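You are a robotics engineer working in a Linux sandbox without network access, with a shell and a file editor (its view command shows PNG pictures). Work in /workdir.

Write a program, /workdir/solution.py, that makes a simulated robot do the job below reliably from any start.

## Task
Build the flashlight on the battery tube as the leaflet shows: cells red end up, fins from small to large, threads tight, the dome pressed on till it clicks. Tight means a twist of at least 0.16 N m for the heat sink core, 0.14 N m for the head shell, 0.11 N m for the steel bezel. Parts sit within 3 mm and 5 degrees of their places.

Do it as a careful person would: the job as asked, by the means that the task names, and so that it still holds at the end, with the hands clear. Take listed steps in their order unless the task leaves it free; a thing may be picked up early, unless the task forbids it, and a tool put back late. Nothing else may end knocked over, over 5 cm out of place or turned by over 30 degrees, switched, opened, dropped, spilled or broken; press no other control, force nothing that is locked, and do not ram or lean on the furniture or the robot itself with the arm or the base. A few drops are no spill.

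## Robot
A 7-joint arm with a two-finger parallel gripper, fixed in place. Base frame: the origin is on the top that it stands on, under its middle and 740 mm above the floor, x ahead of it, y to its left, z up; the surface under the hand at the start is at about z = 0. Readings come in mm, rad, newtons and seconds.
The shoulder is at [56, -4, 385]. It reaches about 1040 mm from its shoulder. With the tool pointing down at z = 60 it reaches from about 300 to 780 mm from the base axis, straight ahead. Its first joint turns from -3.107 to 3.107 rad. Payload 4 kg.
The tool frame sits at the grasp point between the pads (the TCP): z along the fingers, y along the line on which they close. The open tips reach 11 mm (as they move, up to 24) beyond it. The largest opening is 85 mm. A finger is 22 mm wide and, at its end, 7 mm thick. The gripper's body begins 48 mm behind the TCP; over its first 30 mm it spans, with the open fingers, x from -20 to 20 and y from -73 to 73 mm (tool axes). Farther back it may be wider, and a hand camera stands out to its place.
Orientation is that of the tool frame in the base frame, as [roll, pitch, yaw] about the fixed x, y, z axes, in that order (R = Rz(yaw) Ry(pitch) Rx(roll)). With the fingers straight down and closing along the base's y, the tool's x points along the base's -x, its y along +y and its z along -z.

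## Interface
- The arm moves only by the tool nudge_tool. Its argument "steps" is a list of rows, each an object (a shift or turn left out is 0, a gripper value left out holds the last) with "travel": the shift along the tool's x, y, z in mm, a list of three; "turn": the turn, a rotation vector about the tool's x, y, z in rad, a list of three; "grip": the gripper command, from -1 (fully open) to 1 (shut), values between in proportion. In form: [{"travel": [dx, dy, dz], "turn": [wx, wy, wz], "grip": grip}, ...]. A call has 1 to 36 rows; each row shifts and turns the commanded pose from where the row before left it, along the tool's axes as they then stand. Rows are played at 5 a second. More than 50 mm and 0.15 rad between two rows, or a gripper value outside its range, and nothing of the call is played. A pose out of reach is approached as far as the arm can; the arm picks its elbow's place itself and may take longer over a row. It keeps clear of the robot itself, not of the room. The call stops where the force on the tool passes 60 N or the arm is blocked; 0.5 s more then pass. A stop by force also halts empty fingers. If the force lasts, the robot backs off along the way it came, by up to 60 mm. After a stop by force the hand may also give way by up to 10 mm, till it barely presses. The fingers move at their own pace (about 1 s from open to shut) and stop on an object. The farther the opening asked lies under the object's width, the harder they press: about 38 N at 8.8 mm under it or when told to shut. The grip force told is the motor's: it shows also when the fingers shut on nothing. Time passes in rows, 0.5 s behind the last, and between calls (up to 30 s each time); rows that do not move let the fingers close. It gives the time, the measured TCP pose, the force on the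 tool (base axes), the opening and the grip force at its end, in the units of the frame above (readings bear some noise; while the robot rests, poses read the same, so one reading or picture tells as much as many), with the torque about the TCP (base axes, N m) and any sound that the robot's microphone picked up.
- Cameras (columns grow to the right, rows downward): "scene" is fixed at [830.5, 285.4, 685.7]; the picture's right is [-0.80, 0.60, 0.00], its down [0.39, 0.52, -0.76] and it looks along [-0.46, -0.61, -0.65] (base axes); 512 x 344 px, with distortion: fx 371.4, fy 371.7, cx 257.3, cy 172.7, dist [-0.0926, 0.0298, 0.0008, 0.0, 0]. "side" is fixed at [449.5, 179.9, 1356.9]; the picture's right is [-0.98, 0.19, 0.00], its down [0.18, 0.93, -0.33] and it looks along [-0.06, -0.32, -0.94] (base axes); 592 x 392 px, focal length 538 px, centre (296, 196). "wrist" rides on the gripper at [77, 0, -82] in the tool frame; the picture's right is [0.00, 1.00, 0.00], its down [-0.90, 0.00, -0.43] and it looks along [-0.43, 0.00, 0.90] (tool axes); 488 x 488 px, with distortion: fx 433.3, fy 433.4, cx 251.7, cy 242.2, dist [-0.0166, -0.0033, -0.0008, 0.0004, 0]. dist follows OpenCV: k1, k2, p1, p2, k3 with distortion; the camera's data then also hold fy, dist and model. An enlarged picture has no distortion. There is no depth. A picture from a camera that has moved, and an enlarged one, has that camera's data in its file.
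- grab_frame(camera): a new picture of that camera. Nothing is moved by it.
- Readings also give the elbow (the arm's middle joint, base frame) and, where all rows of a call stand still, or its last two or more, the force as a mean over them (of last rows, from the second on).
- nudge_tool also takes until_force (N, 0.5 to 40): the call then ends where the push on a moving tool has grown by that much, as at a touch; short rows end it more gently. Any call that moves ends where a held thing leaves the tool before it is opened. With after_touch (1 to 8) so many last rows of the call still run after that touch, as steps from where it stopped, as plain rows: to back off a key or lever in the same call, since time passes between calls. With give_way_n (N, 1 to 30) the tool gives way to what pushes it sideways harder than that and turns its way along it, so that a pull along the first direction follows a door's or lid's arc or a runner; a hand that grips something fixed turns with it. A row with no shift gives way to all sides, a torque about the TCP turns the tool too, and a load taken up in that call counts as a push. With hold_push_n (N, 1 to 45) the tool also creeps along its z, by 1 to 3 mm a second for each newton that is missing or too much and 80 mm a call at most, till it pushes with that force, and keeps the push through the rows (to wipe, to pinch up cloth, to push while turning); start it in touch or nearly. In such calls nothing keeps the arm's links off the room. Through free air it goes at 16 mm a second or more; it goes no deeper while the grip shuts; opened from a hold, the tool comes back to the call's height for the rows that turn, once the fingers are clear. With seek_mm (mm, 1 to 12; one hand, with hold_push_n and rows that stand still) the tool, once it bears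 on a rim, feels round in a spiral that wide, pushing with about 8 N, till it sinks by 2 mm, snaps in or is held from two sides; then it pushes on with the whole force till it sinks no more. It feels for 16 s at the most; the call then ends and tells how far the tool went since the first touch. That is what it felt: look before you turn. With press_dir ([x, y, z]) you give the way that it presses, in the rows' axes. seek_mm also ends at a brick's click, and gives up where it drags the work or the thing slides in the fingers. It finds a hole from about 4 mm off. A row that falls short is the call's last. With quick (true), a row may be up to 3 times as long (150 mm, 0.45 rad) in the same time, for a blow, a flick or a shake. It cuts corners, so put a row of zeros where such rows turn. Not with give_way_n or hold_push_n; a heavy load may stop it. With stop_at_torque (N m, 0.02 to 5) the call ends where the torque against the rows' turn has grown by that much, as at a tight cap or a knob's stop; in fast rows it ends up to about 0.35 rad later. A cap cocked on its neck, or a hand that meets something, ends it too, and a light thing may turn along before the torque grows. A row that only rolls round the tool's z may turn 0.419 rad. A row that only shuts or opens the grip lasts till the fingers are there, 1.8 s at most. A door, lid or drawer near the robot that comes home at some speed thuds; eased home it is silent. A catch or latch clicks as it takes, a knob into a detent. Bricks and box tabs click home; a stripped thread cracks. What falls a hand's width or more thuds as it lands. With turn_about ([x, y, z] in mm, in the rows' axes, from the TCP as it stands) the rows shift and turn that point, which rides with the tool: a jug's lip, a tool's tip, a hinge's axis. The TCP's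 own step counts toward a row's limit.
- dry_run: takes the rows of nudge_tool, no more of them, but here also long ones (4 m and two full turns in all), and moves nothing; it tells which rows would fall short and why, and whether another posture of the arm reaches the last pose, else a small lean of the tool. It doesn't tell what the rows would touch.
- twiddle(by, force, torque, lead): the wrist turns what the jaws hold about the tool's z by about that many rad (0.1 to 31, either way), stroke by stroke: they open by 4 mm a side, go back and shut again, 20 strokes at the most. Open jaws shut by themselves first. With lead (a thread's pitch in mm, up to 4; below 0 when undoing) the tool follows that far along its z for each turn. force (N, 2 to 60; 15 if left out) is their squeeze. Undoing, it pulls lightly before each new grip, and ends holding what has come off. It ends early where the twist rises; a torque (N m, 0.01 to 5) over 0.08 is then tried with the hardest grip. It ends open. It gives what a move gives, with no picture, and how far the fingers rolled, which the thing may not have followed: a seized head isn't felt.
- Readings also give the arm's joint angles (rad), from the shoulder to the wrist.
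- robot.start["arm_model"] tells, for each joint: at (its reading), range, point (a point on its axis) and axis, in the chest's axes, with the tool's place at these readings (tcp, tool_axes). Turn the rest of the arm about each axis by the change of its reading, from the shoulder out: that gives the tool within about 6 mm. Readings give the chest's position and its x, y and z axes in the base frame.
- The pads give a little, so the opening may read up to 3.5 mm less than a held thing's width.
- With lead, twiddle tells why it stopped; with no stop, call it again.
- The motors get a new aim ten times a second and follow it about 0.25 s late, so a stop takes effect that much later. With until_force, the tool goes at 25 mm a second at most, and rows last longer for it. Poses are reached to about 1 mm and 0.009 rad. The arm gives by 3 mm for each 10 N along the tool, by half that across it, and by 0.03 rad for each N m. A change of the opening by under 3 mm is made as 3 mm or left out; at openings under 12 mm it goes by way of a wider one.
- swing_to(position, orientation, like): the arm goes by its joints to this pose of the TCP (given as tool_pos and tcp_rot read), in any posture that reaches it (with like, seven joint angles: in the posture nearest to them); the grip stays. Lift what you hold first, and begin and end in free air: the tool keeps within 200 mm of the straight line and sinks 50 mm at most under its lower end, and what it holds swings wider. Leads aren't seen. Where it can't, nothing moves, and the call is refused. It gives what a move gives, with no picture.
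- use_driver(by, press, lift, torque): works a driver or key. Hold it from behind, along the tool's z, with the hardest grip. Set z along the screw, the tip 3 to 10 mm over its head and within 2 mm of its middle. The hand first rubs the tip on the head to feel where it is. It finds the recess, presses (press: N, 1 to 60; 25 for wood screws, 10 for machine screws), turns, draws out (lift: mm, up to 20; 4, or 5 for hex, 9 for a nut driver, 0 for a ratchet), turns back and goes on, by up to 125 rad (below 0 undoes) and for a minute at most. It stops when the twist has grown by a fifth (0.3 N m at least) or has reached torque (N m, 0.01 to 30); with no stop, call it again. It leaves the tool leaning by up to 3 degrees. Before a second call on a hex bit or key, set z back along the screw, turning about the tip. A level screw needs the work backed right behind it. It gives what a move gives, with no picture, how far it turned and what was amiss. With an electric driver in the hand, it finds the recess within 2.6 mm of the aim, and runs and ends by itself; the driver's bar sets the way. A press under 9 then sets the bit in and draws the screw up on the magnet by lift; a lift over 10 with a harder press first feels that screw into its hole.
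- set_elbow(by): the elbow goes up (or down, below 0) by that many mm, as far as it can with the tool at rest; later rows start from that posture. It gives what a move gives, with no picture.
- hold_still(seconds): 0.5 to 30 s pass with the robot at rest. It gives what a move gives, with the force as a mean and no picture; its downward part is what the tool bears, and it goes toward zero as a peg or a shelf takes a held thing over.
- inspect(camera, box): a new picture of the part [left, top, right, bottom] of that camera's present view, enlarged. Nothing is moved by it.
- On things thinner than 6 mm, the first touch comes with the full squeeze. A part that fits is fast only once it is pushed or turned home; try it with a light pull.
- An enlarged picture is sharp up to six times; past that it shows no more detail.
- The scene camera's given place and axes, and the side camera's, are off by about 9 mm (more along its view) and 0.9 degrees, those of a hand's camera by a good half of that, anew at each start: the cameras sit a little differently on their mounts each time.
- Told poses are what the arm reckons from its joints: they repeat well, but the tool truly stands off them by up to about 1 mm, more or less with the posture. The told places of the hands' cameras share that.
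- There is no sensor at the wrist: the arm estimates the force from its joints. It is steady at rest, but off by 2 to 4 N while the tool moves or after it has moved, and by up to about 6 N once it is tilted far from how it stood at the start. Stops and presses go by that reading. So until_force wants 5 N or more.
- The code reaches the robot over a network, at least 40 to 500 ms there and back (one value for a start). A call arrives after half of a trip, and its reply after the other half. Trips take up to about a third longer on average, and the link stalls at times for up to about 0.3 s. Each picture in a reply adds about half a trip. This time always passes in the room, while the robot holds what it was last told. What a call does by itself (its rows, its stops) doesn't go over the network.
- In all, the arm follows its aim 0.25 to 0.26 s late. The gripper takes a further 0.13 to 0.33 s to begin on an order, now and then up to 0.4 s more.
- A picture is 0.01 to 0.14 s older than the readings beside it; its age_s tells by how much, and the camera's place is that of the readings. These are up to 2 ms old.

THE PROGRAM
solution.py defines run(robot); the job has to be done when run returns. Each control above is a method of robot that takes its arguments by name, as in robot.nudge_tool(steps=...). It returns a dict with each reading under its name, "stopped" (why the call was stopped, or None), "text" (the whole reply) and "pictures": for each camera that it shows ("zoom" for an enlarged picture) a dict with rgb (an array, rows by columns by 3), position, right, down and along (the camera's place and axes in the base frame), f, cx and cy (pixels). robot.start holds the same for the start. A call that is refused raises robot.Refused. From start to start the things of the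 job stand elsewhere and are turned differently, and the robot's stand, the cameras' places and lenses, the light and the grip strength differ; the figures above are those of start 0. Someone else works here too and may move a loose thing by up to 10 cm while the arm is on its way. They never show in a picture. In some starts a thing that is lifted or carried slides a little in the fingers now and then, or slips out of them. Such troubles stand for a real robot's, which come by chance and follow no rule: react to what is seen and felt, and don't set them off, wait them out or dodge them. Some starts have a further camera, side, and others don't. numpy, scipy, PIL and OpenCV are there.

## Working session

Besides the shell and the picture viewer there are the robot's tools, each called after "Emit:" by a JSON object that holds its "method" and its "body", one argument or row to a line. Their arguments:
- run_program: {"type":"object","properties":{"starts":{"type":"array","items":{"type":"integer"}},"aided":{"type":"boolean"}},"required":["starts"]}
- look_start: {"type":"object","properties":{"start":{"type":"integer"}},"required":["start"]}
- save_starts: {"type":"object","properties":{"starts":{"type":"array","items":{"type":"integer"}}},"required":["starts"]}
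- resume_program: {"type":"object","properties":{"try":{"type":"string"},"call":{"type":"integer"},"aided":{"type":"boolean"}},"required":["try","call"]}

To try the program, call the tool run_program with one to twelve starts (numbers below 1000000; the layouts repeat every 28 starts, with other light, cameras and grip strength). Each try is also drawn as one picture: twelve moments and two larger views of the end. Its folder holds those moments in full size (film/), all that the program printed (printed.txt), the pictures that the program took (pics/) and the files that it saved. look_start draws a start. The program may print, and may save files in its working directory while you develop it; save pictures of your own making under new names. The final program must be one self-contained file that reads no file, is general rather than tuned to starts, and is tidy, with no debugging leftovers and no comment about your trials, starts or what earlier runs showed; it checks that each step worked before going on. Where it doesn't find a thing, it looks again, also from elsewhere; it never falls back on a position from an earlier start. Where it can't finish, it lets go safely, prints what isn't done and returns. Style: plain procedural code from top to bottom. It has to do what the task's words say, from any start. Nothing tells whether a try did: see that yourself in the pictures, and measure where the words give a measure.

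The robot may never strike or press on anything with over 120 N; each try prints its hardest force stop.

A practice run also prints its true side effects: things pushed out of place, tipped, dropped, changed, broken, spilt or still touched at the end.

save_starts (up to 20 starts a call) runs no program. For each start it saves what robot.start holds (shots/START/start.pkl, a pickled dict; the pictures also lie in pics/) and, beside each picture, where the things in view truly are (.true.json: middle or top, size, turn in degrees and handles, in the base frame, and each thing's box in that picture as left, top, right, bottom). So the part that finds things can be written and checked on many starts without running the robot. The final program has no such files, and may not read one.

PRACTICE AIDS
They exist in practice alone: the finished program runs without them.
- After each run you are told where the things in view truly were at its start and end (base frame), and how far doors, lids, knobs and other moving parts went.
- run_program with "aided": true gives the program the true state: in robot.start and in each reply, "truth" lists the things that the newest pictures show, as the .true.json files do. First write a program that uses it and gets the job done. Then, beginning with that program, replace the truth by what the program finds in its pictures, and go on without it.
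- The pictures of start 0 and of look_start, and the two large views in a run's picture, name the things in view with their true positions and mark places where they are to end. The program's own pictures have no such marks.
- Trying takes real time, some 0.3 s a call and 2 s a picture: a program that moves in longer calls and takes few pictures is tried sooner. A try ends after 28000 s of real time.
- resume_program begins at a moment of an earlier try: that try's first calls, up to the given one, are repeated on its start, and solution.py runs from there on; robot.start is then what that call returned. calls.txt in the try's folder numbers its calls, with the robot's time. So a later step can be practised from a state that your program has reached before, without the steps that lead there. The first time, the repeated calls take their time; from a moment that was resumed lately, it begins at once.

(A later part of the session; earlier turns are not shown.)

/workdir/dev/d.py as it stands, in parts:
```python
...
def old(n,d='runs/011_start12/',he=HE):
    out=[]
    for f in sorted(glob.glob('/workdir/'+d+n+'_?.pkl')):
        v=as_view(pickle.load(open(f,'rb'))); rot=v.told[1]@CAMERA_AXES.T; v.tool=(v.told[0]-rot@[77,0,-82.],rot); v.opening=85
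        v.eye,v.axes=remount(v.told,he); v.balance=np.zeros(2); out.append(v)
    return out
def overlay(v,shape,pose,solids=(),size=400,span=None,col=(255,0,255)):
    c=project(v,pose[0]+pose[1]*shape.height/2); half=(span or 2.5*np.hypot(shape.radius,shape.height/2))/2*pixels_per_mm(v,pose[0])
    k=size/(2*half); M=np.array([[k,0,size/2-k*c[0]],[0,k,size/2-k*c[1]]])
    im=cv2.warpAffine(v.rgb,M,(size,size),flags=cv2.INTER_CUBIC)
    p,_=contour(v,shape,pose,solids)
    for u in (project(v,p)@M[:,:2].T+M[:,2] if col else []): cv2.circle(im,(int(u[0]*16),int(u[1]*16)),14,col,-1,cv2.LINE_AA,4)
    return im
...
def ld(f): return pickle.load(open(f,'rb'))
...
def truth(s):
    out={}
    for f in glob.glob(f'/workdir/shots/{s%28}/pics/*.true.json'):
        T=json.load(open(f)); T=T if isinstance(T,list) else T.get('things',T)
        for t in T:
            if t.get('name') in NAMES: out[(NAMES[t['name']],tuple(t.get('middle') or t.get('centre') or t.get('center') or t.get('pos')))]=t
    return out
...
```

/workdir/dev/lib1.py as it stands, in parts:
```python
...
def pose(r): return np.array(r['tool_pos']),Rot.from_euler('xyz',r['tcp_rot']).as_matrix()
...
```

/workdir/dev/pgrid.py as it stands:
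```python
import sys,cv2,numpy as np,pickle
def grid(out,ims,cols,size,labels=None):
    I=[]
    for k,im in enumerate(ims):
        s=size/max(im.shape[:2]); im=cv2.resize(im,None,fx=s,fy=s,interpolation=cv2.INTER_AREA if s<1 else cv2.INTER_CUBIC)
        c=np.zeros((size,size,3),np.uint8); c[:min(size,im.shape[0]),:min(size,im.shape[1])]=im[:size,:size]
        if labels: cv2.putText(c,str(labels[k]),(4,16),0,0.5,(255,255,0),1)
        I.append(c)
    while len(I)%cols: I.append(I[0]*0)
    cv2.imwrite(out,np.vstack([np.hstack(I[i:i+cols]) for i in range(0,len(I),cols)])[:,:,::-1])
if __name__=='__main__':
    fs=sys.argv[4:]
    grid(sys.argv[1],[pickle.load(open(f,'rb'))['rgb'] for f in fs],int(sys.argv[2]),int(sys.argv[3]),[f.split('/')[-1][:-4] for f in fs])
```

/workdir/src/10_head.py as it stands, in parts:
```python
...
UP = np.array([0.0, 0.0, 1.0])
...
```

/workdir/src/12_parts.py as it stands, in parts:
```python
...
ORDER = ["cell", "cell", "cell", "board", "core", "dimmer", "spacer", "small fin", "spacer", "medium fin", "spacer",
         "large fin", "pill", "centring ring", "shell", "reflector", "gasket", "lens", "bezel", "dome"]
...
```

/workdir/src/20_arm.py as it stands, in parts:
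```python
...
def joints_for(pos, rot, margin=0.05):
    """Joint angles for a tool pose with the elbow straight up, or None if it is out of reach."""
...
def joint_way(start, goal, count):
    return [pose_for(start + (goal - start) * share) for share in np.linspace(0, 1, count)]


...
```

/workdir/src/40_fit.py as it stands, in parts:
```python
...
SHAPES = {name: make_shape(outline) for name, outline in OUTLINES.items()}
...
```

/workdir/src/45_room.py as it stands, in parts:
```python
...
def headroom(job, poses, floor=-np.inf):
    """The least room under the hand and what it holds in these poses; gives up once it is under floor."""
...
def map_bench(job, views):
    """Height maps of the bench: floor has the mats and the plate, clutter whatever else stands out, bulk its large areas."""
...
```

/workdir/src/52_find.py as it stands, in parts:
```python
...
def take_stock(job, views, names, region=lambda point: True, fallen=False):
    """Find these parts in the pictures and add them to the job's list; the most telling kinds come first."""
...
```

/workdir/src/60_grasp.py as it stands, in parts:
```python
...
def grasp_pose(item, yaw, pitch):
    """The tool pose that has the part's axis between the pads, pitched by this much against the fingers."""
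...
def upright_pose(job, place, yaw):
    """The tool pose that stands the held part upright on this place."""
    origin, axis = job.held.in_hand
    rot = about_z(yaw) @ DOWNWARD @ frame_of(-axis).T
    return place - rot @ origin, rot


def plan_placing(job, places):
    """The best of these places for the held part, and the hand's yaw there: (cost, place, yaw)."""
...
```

Emit:
{"method": "run_program", "body": {
  "starts": [14,3,4,20]
}}

```text
start 14: the program ran to its end; ended at 1276 s after 552 calls; force stops 0; side effects: th tube tipped; picture: runs/018_start14/film.png
truly, at the start (base frame, mm): yellow cell middle [433.0, -271.0, 33.0], turned 2.0 degrees; yellow cell middle [403.0, -330.0, 38.0], turned -143.0 degrees; yellow cell middle [348.0, -248.0, 33.0], turned 25.0 degrees; driver board middle [367.0, -89.0, 7.0], turned -137.0 degrees; dimmer ring middle [551.0, -258.0, 11.0], turned -172.0 degrees; spacer ring middle [706.0, -154.0, 17.0], turned -172.0 degrees; small copper fin middle [634.0, -246.0, 18.0], turned -172.0 degrees; spacer ring middle [717.0, -235.0, 17.0], turned -172.0 degrees; medium copper fin middle [645.0, -328.0, 18.0], turned -172.0 degrees; spacer ring middle [729.0, -316.0, 17.0], turned -172.0 degrees; large copper fin middle [622.0, -165.0, 18.0], turned -172.0 degrees; led pill middle [352.0, -11.0, 7.0], turned -2.0 degrees; reflector middle [-42.0, -231.0, 16.0], turned 125.0 degrees; glow gasket middle [185.0, -233.0, 15.0], turned -180.0 degrees; domed lens middle [185.0, -151.0, 19.0], turned -180.0 degrees; heat sink core middle [562.0, -339.0, 42.0], turned -172.0 degrees
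truly, at the end (base frame, mm): yellow cell middle [440.0, -133.0, 43.0], turned -31.0 degrees; yellow cell middle [429.0, -128.0, 27.0], turned 106.0 degrees; yellow cell middle [423.0, -123.0, 46.0], turned -43.0 degrees; driver board middle [450.0, -93.0, 34.0], turned 121.0 degrees; dimmer ring middle [452.0, -89.0, 34.0], turned 148.0 degrees; spacer ring middle [462.0, -71.0, 33.0], turned 149.0 degrees; small copper fin middle [459.0, -76.0, 33.0], turned -13.0 degrees; spacer ring middle [456.0, -82.0, 34.0], turned 149.0 degrees; medium copper fin middle [465.0, -65.0, 32.0], turned 148.0 degrees; spacer ring middle [468.0, -59.0, 31.0], turned 149.0 degrees; large copper fin middle [471.0, -53.0, 31.0], turned 149.0 degrees; led pill middle [487.0, -19.0, 13.0], turned -37.0 degrees; reflector middle [546.0, 55.0, 19.0], turned 134.0 degrees; glow gasket middle [184.0, -231.0, 15.0], turned 176.0 degrees; domed lens middle [313.0, -174.0, 8.0], turned 52.0 degrees; heat sink core middle [460.0, -74.0, 33.0], turned 146.0 degrees

start 3: the program did not end by itself; ended at 99 s after 55 calls; force stops 0; side effects: none; picture: runs/018_start3/film.png
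truly, at the start (base frame, mm): yellow cell middle [460.0, -253.0, 38.0], turned -169.0 degrees; yellow cell middle [474.0, -358.0, 33.0], turned 145.0 degrees; yellow cell middle [-44.0, -275.0, 33.0], turned -176.0 degrees; driver board middle [533.0, -28.0, 11.0], turned 112.0 degrees; dimmer ring middle [550.0, -129.0, 11.0], turned -97.0 degrees; spacer ring middle [734.0, -52.0, 17.0], turned -172.0 degrees; small copper fin middle [662.0, -145.0, 18.0], turned -172.0 degrees; spacer ring middle [746.0, -133.0, 17.0], turned -172.0 degrees; medium copper fin middle [674.0, -226.0, 18.0], turned -172.0 degrees; spacer ring middle [757.0, -215.0, 17.0], turned -172.0 degrees; large copper fin middle [651.0, -64.0, 18.0], turned -172.0 degrees; led pill middle [451.0, -50.0, 7.0], turned 3.0 degrees; reflector middle [366.0, 1.0, 16.0], turned -42.0 degrees; glow gasket middle [185.0, -233.0, 15.0], turned 180.0 degrees; domed lens middle [185.0, -151.0, 19.0], turned 180.0 degrees; heat sink core middle [568.0, -222.0, 29.0], turned -103.0 degrees
truly, at the end (base frame, mm): yellow cell middle [460.0, -253.0, 38.0], turned -169.0 degrees; yellow cell middle [474.0, -358.0, 33.0], turned 145.0 degrees; yellow cell middle [-44.0, -275.0, 33.0], turned -176.0 degrees; driver board middle [533.0, -28.0, 11.0], turned 112.0 degrees; dimmer ring middle [550.0, -129.0, 11.0], turned -97.0 degrees; spacer ring middle [734.0, -52.0, 17.0], turned -172.0 degrees; small copper fin middle [662.0, -145.0, 18.0], turned -172.0 degrees; spacer ring middle [746.0, -133.0, 17.0], turned -172.0 degrees; medium copper fin middle [674.0, -226.0, 18.0], turned -172.0 degrees; spacer ring middle [757.0, -215.0, 17.0], turned -172.0 degrees; large copper fin middle [651.0, -64.0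, 18.0], turned -172.0 degrees; led pill middle [451.0, -50.0, 7.0], turned 3.0 degrees; centring ring middle [269.0, -233.0, 17.0], turned 180.0 degrees; reflector middle [366.0, 1.0, 16.0], turned -42.0 degrees; glow gasket middle [185.0, -233.0, 15.0], turned 180.0 degrees; domed lens middle [185.0, -151.0, 19.0], turned 180.0 degrees

start 4: the program did not end by itself; ended at 108 s after 54 calls; force stops 0; side effects: none; picture: runs/018_start4/film.png
truly, at the start (base frame, mm): yellow cell middle [448.0, -347.0, 38.0], turned 179.0 degrees; yellow cell middle [364.0, -401.0, 19.0], turned -153.0 degrees; yellow cell middle [147.0, -466.0, 33.0], turned 124.0 degrees; driver board middle [527.0, -183.0, 13.0], turned -76.0 degrees; dimmer ring middle [589.0, -103.0, 5.0], turned -85.0 degrees; spacer ring middle [699.0, -201.0, 17.0], turned -180.0 degrees; small copper fin middle [615.0, -283.0, 18.0], turned -180.0 degrees; spacer ring middle [699.0, -283.0, 17.0], turned -180.0 degrees; medium copper fin middle [615.0, -365.0, 18.0], turned -180.0 degrees; spacer ring middle [699.0, -365.0, 17.0], turned -180.0 degrees; large copper fin middle [615.0, -201.0, 18.0], turned -180.0 degrees; led pill middle [127.0, -342.0, 13.0], turned -159.0 degrees; centring ring middle [269.0, -283.0, 17.0], turned -180.0 degrees; reflector middle [289.0, -203.0, 22.0], turned 169.0 degrees; glow gasket middle [185.0, -283.0, 15.0], turned -180.0 degrees; domed lens middle [185.0, -201.0, 19.0], turned -180.0 degrees
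truly, at the end (base frame, mm): yellow cell middle [448.0, -347.0, 38.0], turned 179.0 degrees; yellow cell middle [364.0, -401.0, 19.0], turned -153.0 degrees; yellow cell middle [147.0, -466.0, 33.0], turned 124.0 degrees; driver board middle [527.0, -183.0, 13.0], turned -76.0 degrees; dimmer ring middle [589.0, -103.0, 5.0], turned -85.0 degrees; spacer ring middle [699.0, -201.0, 17.0], turned -180.0 degrees; small copper fin middle [615.0, -283.0, 18.0], turned -180.0 degrees; spacer ring middle [699.0, -283.0, 17.0], turned -180.0 degrees; medium copper fin middle [615.0, -365.0, 18.0], turned -180.0 degrees; spacer ring middle [699.0, -365.0, 17.0], turned -180.0 degrees; large copper fin middle [615.0, -201.0, 18.0], turned -180.0 degrees; led pill middle [127.0, -342.0, 13.0], turned -159.0 degrees; centring ring middle [269.0, -283.0, 17.0], turned -180.0 degrees; reflector middle [289.0, -203.0, 22.0], turned 169.0 degrees; glow gasket middle [185.0, -283.0, 15.0], turned -180.0 degrees; domed lens middle [185.0, -201.0, 19.0], turned -180.0 degrees

start 20: the program ran to its end; ended at 342 s after 134 calls; force stops 0; side effects: none; picture: runs/018_start20/film.png
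truly, at the start (base frame, mm): yellow cell middle [356.0, -363.0, 33.0], turned 98.0 degrees; yellow cell middle [281.0, -346.0, 33.0], turned 8.0 degrees; yellow cell middle [231.0, -331.0, 9.0], turned 8.0 degrees; driver board middle [357.0, -63.0, 7.0], turned 28.0 degrees; dimmer ring middle [290.0, -166.0, 5.0], turned 14.0 degrees; spacer ring middle [599.0, -251.0, 17.0], turned 180.0 degrees; small copper fin middle [515.0, -333.0, 18.0], turned -180.0 degrees; spacer ring middle [599.0, -333.0, 17.0], turned 180.0 degrees; medium copper fin middle [515.0, -415.0, 18.0], turned -180.0 degrees; spacer ring middle [599.0, -415.0, 17.0], turned 180.0 degrees; large copper fin middle [515.0, -251.0, 18.0], turned -180.0 degrees; led pill middle [0.0, -452.0, 13.0], turned -151.0 degrees; centring ring middle [169.0, -333.0, 17.0], turned -180.0 degrees; reflector middle [77.0, -156.0, 16.0], turned 23.0 degrees; glow gasket middle [85.0, -333.0, 15.0], turned -180.0 degrees; domed lens middle [85.0, -251.0, 19.0], turned -180.0 degrees
truly, at the end (base frame, mm): yellow cell middle [306.0, -263.0, 49.0], turned 104.0 degrees; yellow cell middle [288.0, -274.0, 49.0], turned 11.0 degrees; yellow cell middle [231.0, -331.0, 9.0], turned 8.0 degrees; driver board middle [357.0, -63.0, 7.0], turned 28.0 degrees; dimmer ring middle [290.0, -166.0, 5.0], turned 14.0 degrees; spacer ring middle [599.0, -251.0, 17.0], turned 180.0 degrees; small copper fin middle [515.0, -333.0, 18.0], turned -180.0 degrees; spacer ring middle [599.0, -333.0, 17.0], turned 180.0 degrees; medium copper fin middle [515.0, -415.0, 18.0], turned -180.0 degrees; spacer ring middle [599.0, -415.0, 17.0], turned 180.0 degrees; large copper fin middle [515.0, -251.0, 18.0], turned -180.0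 degrees; led pill middle [0.0, -452.0, 13.0], turned -151.0 degrees; centring ring middle [169.0, -333.0, 17.0], turned 180.0 degrees; reflector middle [77.0, -156.0, 16.0], turned 23.0 degrees; glow gasket middle [85.0, -333.0, 15.0], turned 180.0 degrees; domed lens middle [85.0, -251.0, 19.0], turned 180.0 degrees
[134 342s] FAILED , line 1401, in run build(job) ~~~~~^^^^^ File "solution.py", line 1342, in build fit_part(job, name, seat) ~~~~~~~~^^^^^^^^^^^^^^^^^ File "solution.py", line 1300, in fit_part fetch(job, name, near) ~~~~~^^^^^^^^^^^^^^^^^ File "solution.py", line 1225, in fetch raise RuntimeError(f"the {name} could not be picked up") RuntimeError: the cell could not be picked up
```

```bash
cd /workdir; cat runs/018_start3/printed.txt | tail -5; cat runs/018_start4/printed.txt | tail; ls -la runs/018_start3 | head -20; free -m; cat /sys/fs/cgroup/memory.max /sys/fs/cgroup/memory.events 2>/dev/null; nproc; sed -n '/checkpoint 16/,$p' runs/018_start14/trace.txt | cut -c1-170 | head -50; sed -n '/checkpoint 2/,$p' runs/018_start20/trace.txt | cut -c1-150
```

```text
total 11544
drwxr-xr-x  4 agent agent     4096 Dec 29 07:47 .
drwxr-xr-x 31 agent agent     4096 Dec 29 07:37 ..
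-rw-r--r--  1 agent agent      993 Jan  1  1970 calls.txt
drwxr-xr-x  2 agent agent     4096 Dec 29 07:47 film
-rw-r--r--  1 agent agent  1422551 Jan  1  1970 film.png
drwxr-xr-x  2 agent agent     4096 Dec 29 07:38 pics
-rw-r--r--  1 agent agent        0 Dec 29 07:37 printed.txt
-rw-r--r--  1 agent agent    71298 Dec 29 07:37 solution.py
-rw-r--r--  1 agent agent 10296671 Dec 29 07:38 survey_55.pkl
-rw-r--r--  1 agent agent      181 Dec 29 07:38 trace.txt
               total        used        free      shared  buff/cache   available
Mem:            3984         337        3562          13         304        3647
Swap:              0           0           0
2
[354 882s] ---- checkpoint 16 gasket cpu 157
[358 888s] grasp gasket (([ 184.86, -232.8 , 11. ]), ([0., 0., 1.])) [ 0.01 2.88 0. 70.4 ]
[362 896s] closed 52.0 52.4 [ 0.14 -0.3 0.78]
[363 898s] ! nudge_tool stopped in row 4: the held thing left the tool; the commanded pose is now the measured one [] [0.9, -1.6, 1.1]
[363 898s] pick gasket held
[395 958s] grasp gasket (([ 184.91, -232.47, 11. ]), ([0., 0., 1.])) [ 0.01 2.88 0. 70.4 ]
[399 966s] closed 52.0 52.4 [0.39 0.87 0.28]
[400 967s] ! nudge_tool stopped in row 4: the held thing left the tool; the commanded pose is now the measured one [] [-1.3, -1.5, 0.3]
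[400 967s] pick gasket held
[432 1027s] grasp gasket (([ 186.27, -232.9 , 11.46]), ([0.2 , 0.05, 0.98])) [ 0.1 0. 0. 70.4]
[436 1036s] closed 52.4 52.4 [-0.33 -0.36 -0.11]
[437 1038s] ! nudge_tool stopped in row 5: the held thing left the tool; the commanded pose is now the measured one [] [0.6, -0.7, 1.0]
[437 1038s] pick gasket held
[439 1043s] ! swing_to None ['heard: thud, thud'] [0.6, -1.6, 0.4]
[469 1097s] grasp gasket (([ 184.55, -232.28, 11.19]), ([0.17, 0.09, 0.98])) [ 0.45 0. -0.12 70.4 ]
[473 1105s] closed 51.6 52.4 [-0.22 0.23 0.41]
[474 1107s] ! nudge_tool stopped in row 5: the held thing left the tool; the commanded pose is now the measured one [] [1.2, -0.5, 0.0]
[474 1107s] pick gasket held
[481 1117s] seat gasket [0.01 0.13 0.44] 183.43513520096096 [-0.01 -0. 1. ] 0.04 0.0
[481 1117s] ---- checkpoint 17 lens cpu 175
[485 1123s] grasp lens (([ 179.01, -151.76, 9.47]), ([ 0.01, -0.03, 1. ])) [ 0.91 3.14 -0.24 65.2 ]
[489 1131s] closed 46.8 47.2 [-0.48 0.54 0.74]
[490 1133s] pick lens held
[494 1139s] in hand lens [ 8.16 0.12 25.63] [-0.2 0.12 0.21] [-0.26 0.01 -0.97] 0.54 0.54
[499 1145s] lined up lens [-0.25 0.26 5.74] [-0. -0. 1.]
[500 1148s] lowered lens False [-0.39 0.2 -2.27] 185.23432717427568
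[503 1151s] seat lens [-0.54 -0.16 0.02] 187.52315845557087 [0.01 0.01 1. ] 0.02 0.02
[503 1151s] ---- checkpoint 18 bezel cpu 176
[507 1158s] grasp bezel (([ 149.69, -333.77, 6. ]), ([0., 0., 1.])) [ 0.04 2.62 0. 77.2 ]
[511 1166s] closed 58.4 59.2 [0.01 0.27 0.25]
[512 1168s] pick bezel held
[516 1173s] in hand bezel [ 0.12 0.23 26.9 ] [-0.2 0.23 -0.4 ] [-0. -0. -1.] 0.73 0.89
[517 1175s] lined up bezel [-0.14 -0.18 9.3 ] [-0. 0. 1.]
[518 1181s] lowered bezel False [-0.14 0.12 -1.1 ] 168.09819987855124
[519 1207s] ! twiddle the grip shut on nothing [] [1.2, 0.1, 0.8]
[519 1207s] twiddle the grip shut on nothing 3.491 2 [ 399.4 -172.6 191.6]
[522 1210s] seat bezel [ 0.58 0.01 -2.53] 166.6674016962782 [-0.02 -0.01 1. ] 0.07 0.19
[522 1210s] ---- checkpoint 19 dome cpu 177
[527 1224s] grasp dome (([ 86.61, -244.64, 6. ]), ([0., 0., 1.])) [ 0.53 4.97 0.12 66. ]
[531 1232s] closed 47.6 48 [ 0.13 -0.45 0.71]
[532 1235s] pick dome held
[536 1242s] in hand dome [-6.69 0.17 35.11] [-1.82 0.17 2.25] [ 0.11 -0. -0.99] 0.64 0.57
[541 1248s] lined up dome [-0.37 0.5 5.57] [-0. -0. 1.]
[542 1251s] lowered dome False [-0.57 -0. -1.63] 193.37193081277871
[543 1253s] ! nudge_tool None ['heard: thud'] [0.4, -0.4, 0.2]
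[547 1262s] press [ 0.41 0.06 -7.8 ] {'stopped': None, 'force': [-1.3, 0.0, 1.8]} ['stopped', 'text', 'time', 'tool_pos', 'tcp_rot', 'force', 'ft_torque', 'gripper_width'
[548 1267s] press [ 0.31 0.06 -26.6 ] {'stopped': None, 'force': [-1.5, -0.5, 0.1]} ['stopped', 'text', 'time', 'tool_pos', 'tcp_rot', 'force', 'ft_torque', 'gripper_widt
[549 1272s] press [ 0.11 0.06 -45.8 ] {'stopped': None, 'force': [-1.0, -1.4, 0.2]} ['stopped', 'text', 'time', 'tool_pos', 'tcp_rot', 'force', 'ft_torque', 'gripper_widt
[552 1275s] seat dome [ 0.97 0.04 -1.14] 193.85638698359395 [-0.02 -0.02 1. ] 0.04 0.21
[552 1275s] ---- checkpoint 20 end cpu 177
[93 222s] ---- checkpoint 2 cell cpu 145
[96 232s] grasp cell (([ 235.01, -363.78, 8.97]), ([-0.14, 0.99, 0. ])) [35.05 2.88 1.36 26.4 ]
[99 238s] pick cell missed
[101 240s] grasp cell (([ 235.11, -363.7 , 8.92]), ([-0.14, 0.99, 0. ])) [38.65 2.88 1.36 26.4 ]
[104 246s] pick cell missed
[106 260s] grasp cell (([ 235.04, -363.59, 8.69]), ([-0.14, 0.99, -0. ])) [33.8 2.88 1.54 26.4 ]
[109 266s] pick cell missed
[111 280s] grasp cell (([ 235.07, -363.65, 8.64]), ([-0.14, 0.99, 0. ])) [43.16 2.88 1.36 26.4 ]
[114 286s] pick cell missed
[116 287s] grasp cell (([ 235.08, -363.75, 8.86]), ([-0.14, 0.99, 0. ])) [44.54 2.88 1.36 26.4 ]
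[119 294s] pick cell missed
[121 295s] grasp cell (([ 235.07, -363.66, 8.76]), ([-0.14, 0.99, 0. ])) [45.14 2.88 1.36 26.4 ]
[124 302s] pick cell missed
[126 315s] grasp cell (([ 234.9 , -363.54, 8.5 ]), ([-0.14, 0.99, -0. ])) [40.68 2.88 1.54 26.4 ]
[129 322s] pick cell missed
[131 335s] grasp cell (([ 234.99, -363.72, 8.71]), ([-0.14, 0.99, 0. ])) [49.95 2.88 1.36 26.4 ]
[134 342s] pick cell missed
[134 342s] FAILED , line 1401, in run build(job) ~~~~~^^^^^ File "solution.py", line 1342, in build fit_part(job, name, seat) ~~~~~~~~^^^^^^^^^^^^^^^^
```

```bash
cd /workdir; cat > /tmp/t2.py <<'E'
from d import *
import resource
job,V=ld(glob.glob('runs/018_start3/survey_*.pkl')[0]); job.loose=[]; job.held=None; job.mistaken=[]; job.built=[SimpleNamespace(shape=SHAPES['tube'],pose=(job.tube,UP))]
import cProfile,pstats
pr=cProfile.Profile(); pr.enable(); map_bench(job,V); print(take_stock(job,V,ORDER)); pr.disable()
print(resource.getrusage(0).ru_maxrss/1e3,'MB',time.process_time(), [len(v.maps) for v in V])
pstats.Stats(pr).sort_stats('tottime').print_stats(9)
E
dev/py /tmp/t2.py | cut -c1-150 | grep -v '^$'; grep -E '^(43[5-9]|44[0-1]) ' runs/018_start14/log.txt | cut -c1-200; cat > /tmp/t.py <<'E'
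from d import *
print([t for (n,_),t in truth(14).items() if n in('gasket','lens')])
V=old('gasket'); C=ld('dev/centres.pkl'); p=(np.append(C['gasket'],11),UP)
cv2.imwrite('dev/a.png',np.hstack([overlay(v,SHAPES['gasket'],p,size=375,col=None) for v in V[:4]])[...,::-1])
E
dev/py /tmp/t.py
```

```text
['core']
1532.744 MB 40.605284069 [39, 46, 45, 41, 37, 45, 45, 45, 41, 41]
         1749036 function calls (1748642 primitive calls) in 38.654 seconds
   Ordered by: internal time
   List reduced from 249 to 9 due to restriction <9>
   ncalls  tottime  percall  cumtime  percall filename:lineno(function)
     1790   27.769    0.016   27.769    0.016 {filter2D}
    42971    2.249    0.000    2.249    0.000 {method 'reduce' of 'numpy.ufunc' objects}
3160/2820    1.673    0.001    4.161    0.001 /workdir/solution.py:488(paint_map)
      480    0.742    0.002    0.742    0.002 {dilate}
    13106    0.598    0.000    0.598    0.000 {remap}
      432    0.589    0.001    0.589    0.001 {GaussianBlur}
     2744    0.584    0.000    1.236    0.000 /workdir/solution.py:418(hidden_by)
      480    0.454    0.001   33.009    0.069 /workdir/solution.py:886(likely_places)
     1248    0.430    0.000    0.976    0.001 /workdir/solution.py:554(rate)
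435 nudge_tool {'steps': 3, 'until_force': 8} | time=1033.6 tool_pos=[190.3, -232.2, 33.3] force=[0.8, 0.7, 2.3] ft_torque=[0.03, 0.11, 0.07] gripper_width=71.2 stopped=None
436 nudge_tool {'steps': 1} | time=1035.8 tool_pos=[190.4, -232.1, 33.5] force=[0.8, 0.7, 2.4] ft_torque=[0.02, 0.12, 0.08] gripper_width=52.4 stopped=None
437 nudge_tool {'steps': 7} | time=1037.6 tool_pos=[190.5, -232.0, 49.7] force=[0.6, -0.7, 1.0] ft_torque=[0.24, 0.01, -0.01] gripper_width=41.2 stopped=stopped in row 5: the held thing left the tool;
438 nudge_tool {'steps': 1} | time=1038.8 tool_pos=[190.9, -232.3, 80.1] force=[-0.4, -1.7, 1.8] ft_torque=[0.24, -0.13, -0.06] gripper_width=44.4 stopped=None
439 swing_to {} | time=1042.9 tool_pos=[401.2, -173.3, 290.5] force=[0.6, -1.6, 0.4] ft_torque=[0.19, -0.01, -0.08] gripper_width=44.4 stopped=None
440 nudge_tool {'steps': 2} | time=1044.1 tool_pos=[400.8, -173.6, 230.3] force=[-1.6, -1.2, 1.4] ft_torque=[0.06, -0.21, 0.23] gripper_width=44.4 stopped=None
441 nudge_tool {'steps': 1} | time=1045.9 tool_pos=[400.7, -173.5, 230.7] force=[-1.5, -1.4, 1.5] ft_torque=[0.08, -0.19, 0.23] gripper_width=85.2 stopped=None
[{'name': 'glow gasket', 'centre': [185.0, -233.0, 15.0], 'size': [52.0, 52.0, 8.0], 'yaw': -180.0, 'tilt': 0, 'foot_top_z': [11.0, 19.0], 'box': [275, 141, 290, 151]}, {'name': 'domed lens', 'centre': [185.0, -151.0, 19.0], 'size': [47.0, 47.0, 11.0], 'yaw': -180.0, 'tilt': 0, 'foot_top_z': [14.0, 25.0], 'box': [300, 148, 310, 157]}]
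```

View /workdir/dev/a.png

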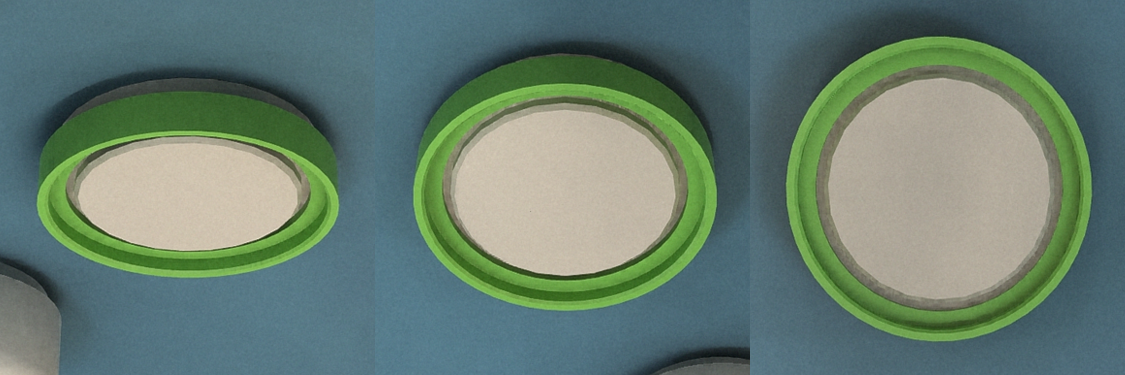

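```bash
cd /workdir; cat >> dev/d.py <<'E'
def state(run,k):
    import zlib
    t,c,st=pickle.loads(zlib.decompress(open(f'/workdir/runs/{run}/state_{k:02d}.bin','rb').read())); job=SimpleNamespace(**st)
    for i in job.loose+job.built: i.shape=SHAPES[i.shape]
    return job
E
cat > /tmp/t.py <<'E'
from d import *
np.set_printoptions(precision=2,suppress=True)
job=state('018_start14',16); job.opening=44
name,v,prior,fit,_=ld('runs/018_start14/fit_0432.pkl')
it=[i for i in job.loose if i.name=='gasket'][0]; it.pose=fit.pose
pos,rot=grasp_pose(it,0,0); print(pos,rot,v.tool)
a=joints_for(np.array([190.9,-232.3,80.1]),rot,0); job.joints=a
it.in_hand=(rot.T@(it.pose[0]-pos),rot.T@it.pose[1]); job.held=it
_,pl,yaw=plan_placing(job,[(0,job.tube+196.5*UP)]); p2,r2=upright_pose(job,job.tube+208.5*UP,yaw); b=joints_for(p2+60*UP,r2,0); print(a,b,p2)
for p,r in joint_way(a,b,12): print(p,r[:,0],round(headroom(job,[(p,r)])))
E
dev/py /tmp/t.py; grep -E '^(36[2-6]|40[0-3]) ' runs/018_start14/log.txt | cut -c1-110; ls runs/018_start14/film | tr '\n' ' '
```

```text
[ 190.73 -231.74   33.61] [[-0.95 -0.25 -0.2 ]
 [-0.25  0.97 -0.05]
 [ 0.2   0.   -0.98]] (array([ 189.03, -231.75,   96.49]), array([[-0.6 , -0.8 , -0.04],
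       [-0.79,  0.61, -0.06],
       [ 0.07, -0.  , -1.  ]]))
[-0.85  0.73  0.    2.38  1.    0.22 -3.04] [-0.47  0.31  0.    1.89 -0.    0.94 -2.67] [ 400.19 -172.96  231.12]
[ 190.9 -232.3   80.1] [-0.95 -0.25  0.2 ] 34
[ 204.9  -251.76   94.33] [-0.95 -0.21  0.22] 48
[ 220.09 -265.98  110.28] [-0.96 -0.17  0.23] 65
[ 236.45 -274.91  127.39] [-0.96 -0.13  0.23] 86
[ 253.95 -278.61  145.24] [-0.97 -0.09  0.23] 110
[ 272.59 -277.22  163.6 ] [-0.98 -0.06  0.21] 129
[ 292.32 -270.91  182.41] [-0.98 -0.03  0.19] 121
[ 313.05 -259.88  201.77] [-0.99 -0.01  0.16] 82
[ 334.58 -244.35  221.93] [-0.99  0.01  0.13] 79
[ 356.6  -224.53  243.26] [-1.    0.01  0.09] 49
[ 378.67 -200.64  266.17] [-1.    0.01  0.05] 55
[ 400.19 -172.96  291.12] [-1.  0.  0.] 82
362 nudge_tool {'steps': 1} | time=896.5 tool_pos=[185.0, -233.1, 34.4] force=[2.1, -2.2, 1.9] ft_torque=[0.22
363 nudge_tool {'steps': 7} | time=898.0 tool_pos=[184.7, -232.8, 48.0] force=[0.9, -1.6, 1.1] ft_torque=[0.15
364 nudge_tool {'steps': 1} | time=899.0 tool_pos=[184.7, -233.0, 78.5] force=[0.8, -1.5, 1.1] ft_torque=[0.06
365 swing_to {} | time=903.1 tool_pos=[400.5, -172.8, 322.5] force=[1.3, -3.0, 1.2] ft_torque=[0.31, 0.11, -0.
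366 nudge_tool {'steps': 2} | time=904.4 tool_pos=[400.5, -173.5, 231.7] force=[0.6, -1.1, 1.0] ft_torque=[0.0
400 nudge_tool {'steps': 7} | time=967.3 tool_pos=[184.8, -231.9, 43.8] force=[-1.3, -1.5, 0.3] ft_torque=[0.1
401 nudge_tool {'steps': 2} | time=968.6 tool_pos=[185.2, -232.0, 104.5] force=[-1.6, -2.3, 2.1] ft_torque=[0.
402 swing_to {} | time=972.1 tool_pos=[399.9, -172.7, 291.7] force=[0.0, -0.6, 0.0] ft_torque=[0.05, -0.07, 0.
403 nudge_tool {'steps': 2} | time=973.3 tool_pos=[399.1, -172.7, 231.4] force=[0.2, -2.1, 0.9] ft_torque=[0.2
00_0s.png 01_32s.png 02_69s.png 03_96s.png 04_187s.png 05_233s.png 06_404s.png 07_499s.png 08_687s.png 09_906s.png 10_1181s.png 11_1276s.png 
```

```bash
cd /workdir && ls && ls src dev runs && wc -l src/*.py && cat dev/build.sh && cat src/10_head.py src/12_parts.py
```

```text
dev
pics
runs
shots
solution.py
src
start0
dev:
a.png
b.png
ba.py
ba2.py
ba3.py
build.sh
c.png
centres.pkl
d.py
ed.py
fits.py
grid.py
lib0.py
lib1.py
m0.png
m12.png
m18.png
m24.png
m6.png
mont.py
mosaic.py
ortho.py
pgrid.py
prof.py
prof2.py
py
refine.py
stock.py

runs:
002_start1
004_start0
005_start0
006_start0
007_start0
008_start0
009_start0
009_start12
010_start0
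010_start12
011_start12
012_start4
013_start10
014_start14
014_start17
014_start19
014_start20
014_start23
014_start8
015_start0
015_start14
015_start3
016_start14
017_start14
017_start3
018_start14
018_start20
018_start3
018_start4

src:
10_head.py
12_parts.py
20_arm.py
30_camera.py
40_fit.py
45_room.py
50_bench.py
52_find.py
60_grasp.py
70_build.py
80_run.py
90_dev.py
   32 src/10_head.py
   70 src/12_parts.py
  167 src/20_arm.py
  106 src/30_camera.py
  224 src/40_fit.py
   99 src/45_room.py
  146 src/50_bench.py
  140 src/52_find.py
  248 src/60_grasp.py
   79 src/70_build.py
   31 src/80_run.py
   63 src/90_dev.py
 1405 total
#!/bin/bash
cd /workdir && cat src/[0-9]*.py > solution.py && python3 -c "import solution" && rm -rf __pycache__ && wc -l solution.py
"""Build the finned flashlight on its battery tube.

The wrist camera is first calibrated on the screws of the tube's base plate, then the bench is
surveyed. Every part is a solid of revolution, so one outline per part serves to find it, to measure
it in the fingers and to check its seat. Units are mm, rad and N; a part's pose is the middle of its
underside and its axis, a tool pose is the TCP and a rotation matrix.
"""
from types import SimpleNamespace

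import cv2
import numpy as np
from scipy.optimize import least_squares
from scipy.spatial.transform import Rotation

UP = np.array([0.0, 0.0, 1.0])
DOWNWARD = np.diag([-1.0, 1.0, -1.0])

# The arm and its hand.
SHOULDER = np.array([60.0, 0.0, 384.7])
UPPER_ARM, FOREARM, HAND = 420.8, 314.3, 309.5
JOINT_LOW = np.array([-3.05, -2.19, -3.05, 0.04, -3.05, -2.04, -3.05])
JOINT_HIGH = np.array([3.05, 2.19, 3.05, 2.53, 3.05, 2.04, 3.05])
CAMERA_PLACE = np.array([77.0, 0.0, -82.0])
CAMERA_AXES = Rotation.from_euler("zy", [90, -25.5], degrees=True).as_matrix()
WIDE_OPEN = 85.0
TIP_REACH = ([0, 10, 21, 32.5, 42.3, 53.2, 64.4, 74.5, 85], [23.8, 24.2, 24.1, 23.3, 22.2, 20.5, 17.8, 15, 11])

# The tube on its base plate; heights are over the bench.
SCREWS = np.array([[43, 39, 10], [-43, 39, 10], [-43, -39, 10], [43, -39, 10.0]])
POCKET_RADIUS, POCKET_FLOOR, TUBE_TOP = 11.5, 16.0, 85.3
MAT_TOP, LEAFLET_SLOPE = 6.0, 2.5
PEDESTAL = np.array([[x, y, 25.0] for x in (-115, 125) for y in (-115, 115)])

# Colours as log(red / green), log(blue / green) and log(brightness / the bench's): low and high limits.
PAINTS = {
    "wood": ((0.03, -0.37, -1.1), (0.17, -0.12, 0.6)),
    "mat": ((-0.5, 0.04, -1.6), (-0.2, 0.22, 0.3)),
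    "yellow": ((-0.05, -2.5, -1.3), (0.45, -0.38, 0.9)),
    "red": ((0.34, -0.55, -1.5), (2.0, 0.2, 0.6)),
    "copper": ((0.19, -0.7, -1.3), (0.8, -0.14, 0.9)),
    "green": ((-1.8, -1.5, -1.6), (-0.13, -0.12, 0.6)),
    "blue": ((-1.4, 0.28, -1.8), (-0.2, 1.4, 0.4)),
    "white": ((-0.13, -0.13, -0.25), (0.07, 0.08, 1.0)),
    "grey": ((-0.22, -0.12, -1.0), (0.07, 0.11, 0.4)),
    "metal": ((-0.2, -0.15, -1.0), (0.12, 0.15, 1.2)),
    "black": ((-0.26, -0.15, -4.0), (0.15, 0.3, -0.5)),
}

# Outlines as (radius, height, paint of the face that follows), from the underside outward, up and back.
# A paint that ends in "~" marks a corner that shows no edge.
OUTLINES = {
    "tube": [(0, 10, "~"), (25.3, 10, "black~"), (25.3, 76.2, ""), (23.8, 76.6, "metal"), (23.7, 84, ""), (23, 85, ""),
             (21.9, 85, ""), (21.7, 16, "~"), (0, 16, "")],
    "cell": [(0, 0, ""), (9.2, 0.2, "yellow"), (9.2, 53.1, "red"), (9.2, 58.8, "yellow"), (9.2, 64.3, "yellow"),
             (7.6, 65, "red"), (3.4, 65, ""), (0, 65, "")],
    "board": [(0, 0, ""), (20.6, 0, ""), (20.6, 2, "~"), (20.3, 2.2, "yellow"), (18, 2.2, "green"), (9.6, 2.2, "~"),
              (9.6, 12.5, "black"), (3, 12.5, "~"), (2.7, 14, "yellow"), (0, 14, "")],
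    "core": [(0, 9.2, ""), (24.1, 9.2, "black"), (24, 0, "black"), (27, 0.2, "black"), (27, 12.4, "black~"), (26.5, 13, "black"),
             (17, 13, ""), (17, 64, ""), (16.3, 64.3, "metal~"), (16.3, 70.9, ""), (14.3, 71, ""), (13.4, 70, "~"), (13.4, 66.7, ""),
             (0, 66.7, "")],
    "dimmer": [(17.6, 0.5, "blue"), (25.7, 0, "blue"), (25.8, 9, "blue"), (24.8, 10, "blue"), (18.4, 10, "blue"), (17.6, 9, "blue")],
    "spacer": [(17.7, 0, "black"), (22, 0.6, "black"), (22, 4.3, "black"), (21.4, 5, "black~"), (18.2, 5, "~"), (17.6, 4.3, "black")],
    "small fin": [(17.5, 0.9, "copper~"), (23.4, 0, ""), (23.4, 7.8, "copper"), (18.4, 8, ""), (17.5, 7.1, "")],
    "medium fin": [(17.5, 0.9, "copper~"), (26.1, 0, ""), (26.1, 7.8, "copper"), (18.4, 8, ""), (17.5, 7.1, "")],
    "large fin": [(17.5, 0.9, "copper~"), (28.9, 0, ""), (28.9, 7.8, "copper"), (18.4, 8, ""), (17.5, 7.1, "")],
    "pill": [(0, 0, "yellow"), (13, 0.7, "yellow"), (13, 9.3, ""), (11.5, 11, "white"), (2.4, 11, "~"), (1.6, 14, "yellow~"),
             (0, 14.5, "")],
    "centring ring": [(4, 0, "white~"), (8, 0.6, "grey"), (8, 4.1, ""), (7.2, 5, "white"), (4.8, 5, ""), (3.9, 4.1, "")],
    "shell": [(17.3, 0.7, "black"), (23.6, 0.5, "black"), (23.6, 8, "black~"), (28.7, 22, "black~"), (28.6, 30, "black"),
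              (26.6, 30, "metal"), (26.6, 37.2, ""), (25.5, 38.2, ""), (24.6, 38, "black"), (24.6, 24, "black~"), (17.3, 9, "black~")],
    "reflector": [(8.7, 0.6, ""), (12, 0.3, ""), (23.9, 20.2, ""), (23.8, 32.3, ""), (22.6, 32.3, ""), (8.7, 5.3, "")],
    "gasket": [(21.4, 3.3, "green~"), (24.4, 3, "green~"), (24.4, 0, "green~"), (26.2, 0, "green"), (26.2, 7.8, "green"),
               (24.4, 7.5, "green"), (24.6, 4.5, "green"), (21.4, 4.7, "")],
    "lens": [(0, 0, ""), (23.4, 0, ""), (23.6, 5.8, ""), (13, 9.6, "~"), (0, 11, "")],
    "lens on stand": [(0, 0, ""), (23.4, 0, "~"), (23.6, 5.8, ""), (17.9, 2.8, "grey"), (0, 2.8, "")],
    "bezel": [(27, 0.3, "metal"), (29.6, 0.3, ""), (29.6, 27.9, ""), (27.6, 30, "metal"), (22.2, 30, ""), (21.4, 29.1, ""),
              (21.4, 24.3, ""), (27, 24.3, "~")],
    "dome": [(0, 0, "white"), (21.5, 0.5, "grey"), (21.5, 4, "~"), (24, 4, "grey"), (23.9, 23.5, "white~"), (22.5, 27.2, "white~"),
             (19.8, 29.9, "white~"), (15, 31.3, "white~"), (0, 32, "")],
}

# The parts in the leaflet's order.
ORDER = ["cell", "cell", "cell", "board", "core", "dimmer", "spacer", "small fin", "spacer", "medium fin", "spacer",
         "large fin", "pill", "centring ring", "shell", "reflector", "gasket", "lens", "bezel", "dome"]
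STANDS = {"spacer": 14, "small fin": 14, "medium fin": 14, "large fin": 14, "centring ring": 14, "gasket": 11, "lens": 14}
SEARCH_ORDER = [("board", "dimmer", "gasket", "small fin", "medium fin", "large fin", "spacer"),
                ("cell", "pill", "core", "shell", "reflector", "bezel", "dome"), ("centring ring",), ("lens",)]

# Per part: its width between the pads, the fingertips' height over its underside, and how far under its width they shut.
GRIPS = {"cell": (18.4, 57, 9), "board": (19.2, 5.5, 9), "core": (34, 40, 9), "dimmer": (51.6, 2, 9), "spacer": (44, 0.7, 9),
         "small fin": (46.8, 1.5, 9), "medium fin": (52.2, 1.5, 9), "large fin": (57.8, 1.5, 9), "pill": (26, 4.5, 9),
         "centring ring": (16, 0.8, 4), "shell": (57.4, 15, 9), "reflector": (47.8, 24, 5), "gasket": (52.4, 2, 9),
         "lens": (47.2, 2.5, 9), "bezel": (59.2, 8, 9), "dome": (48, 10, 5)}
HOVER, SLANT = 60.0, 0.27

# Heights of each part's underside: seated, where it first meets the work, and where the fingers let it go.
SEATS = {"cell": (16, 85.3, 29.5), "board": (81, 85.3, 81), "core": (76.6, 85.3, 76.6), "dimmer": (89.6, 147.6, 89.6),
         "spacer": (99.6, 147.6, 99.6), "small fin": (104.6, 147.6, 104.6), "medium fin": (117.6, 147.6, 117.6),
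         "large fin": (130.6, 147.6, 130.6), "pill": (143.2, 147.6, 143.2), "centring ring": (154.2, 157.7, 154.2),
         "shell": (139.2, 159, 139.2), "reflector": (154.2, 177.4, 154.2), "gasket": (183, 186.5, 183),
         "lens": (187.5, 191, 187.5), "bezel": (169.2, 198.5, 169.2), "dome": (195, 199.5, 195)}
THREADS = {"core": 0.16, "shell": 0.14, "bezel": 0.11}
```

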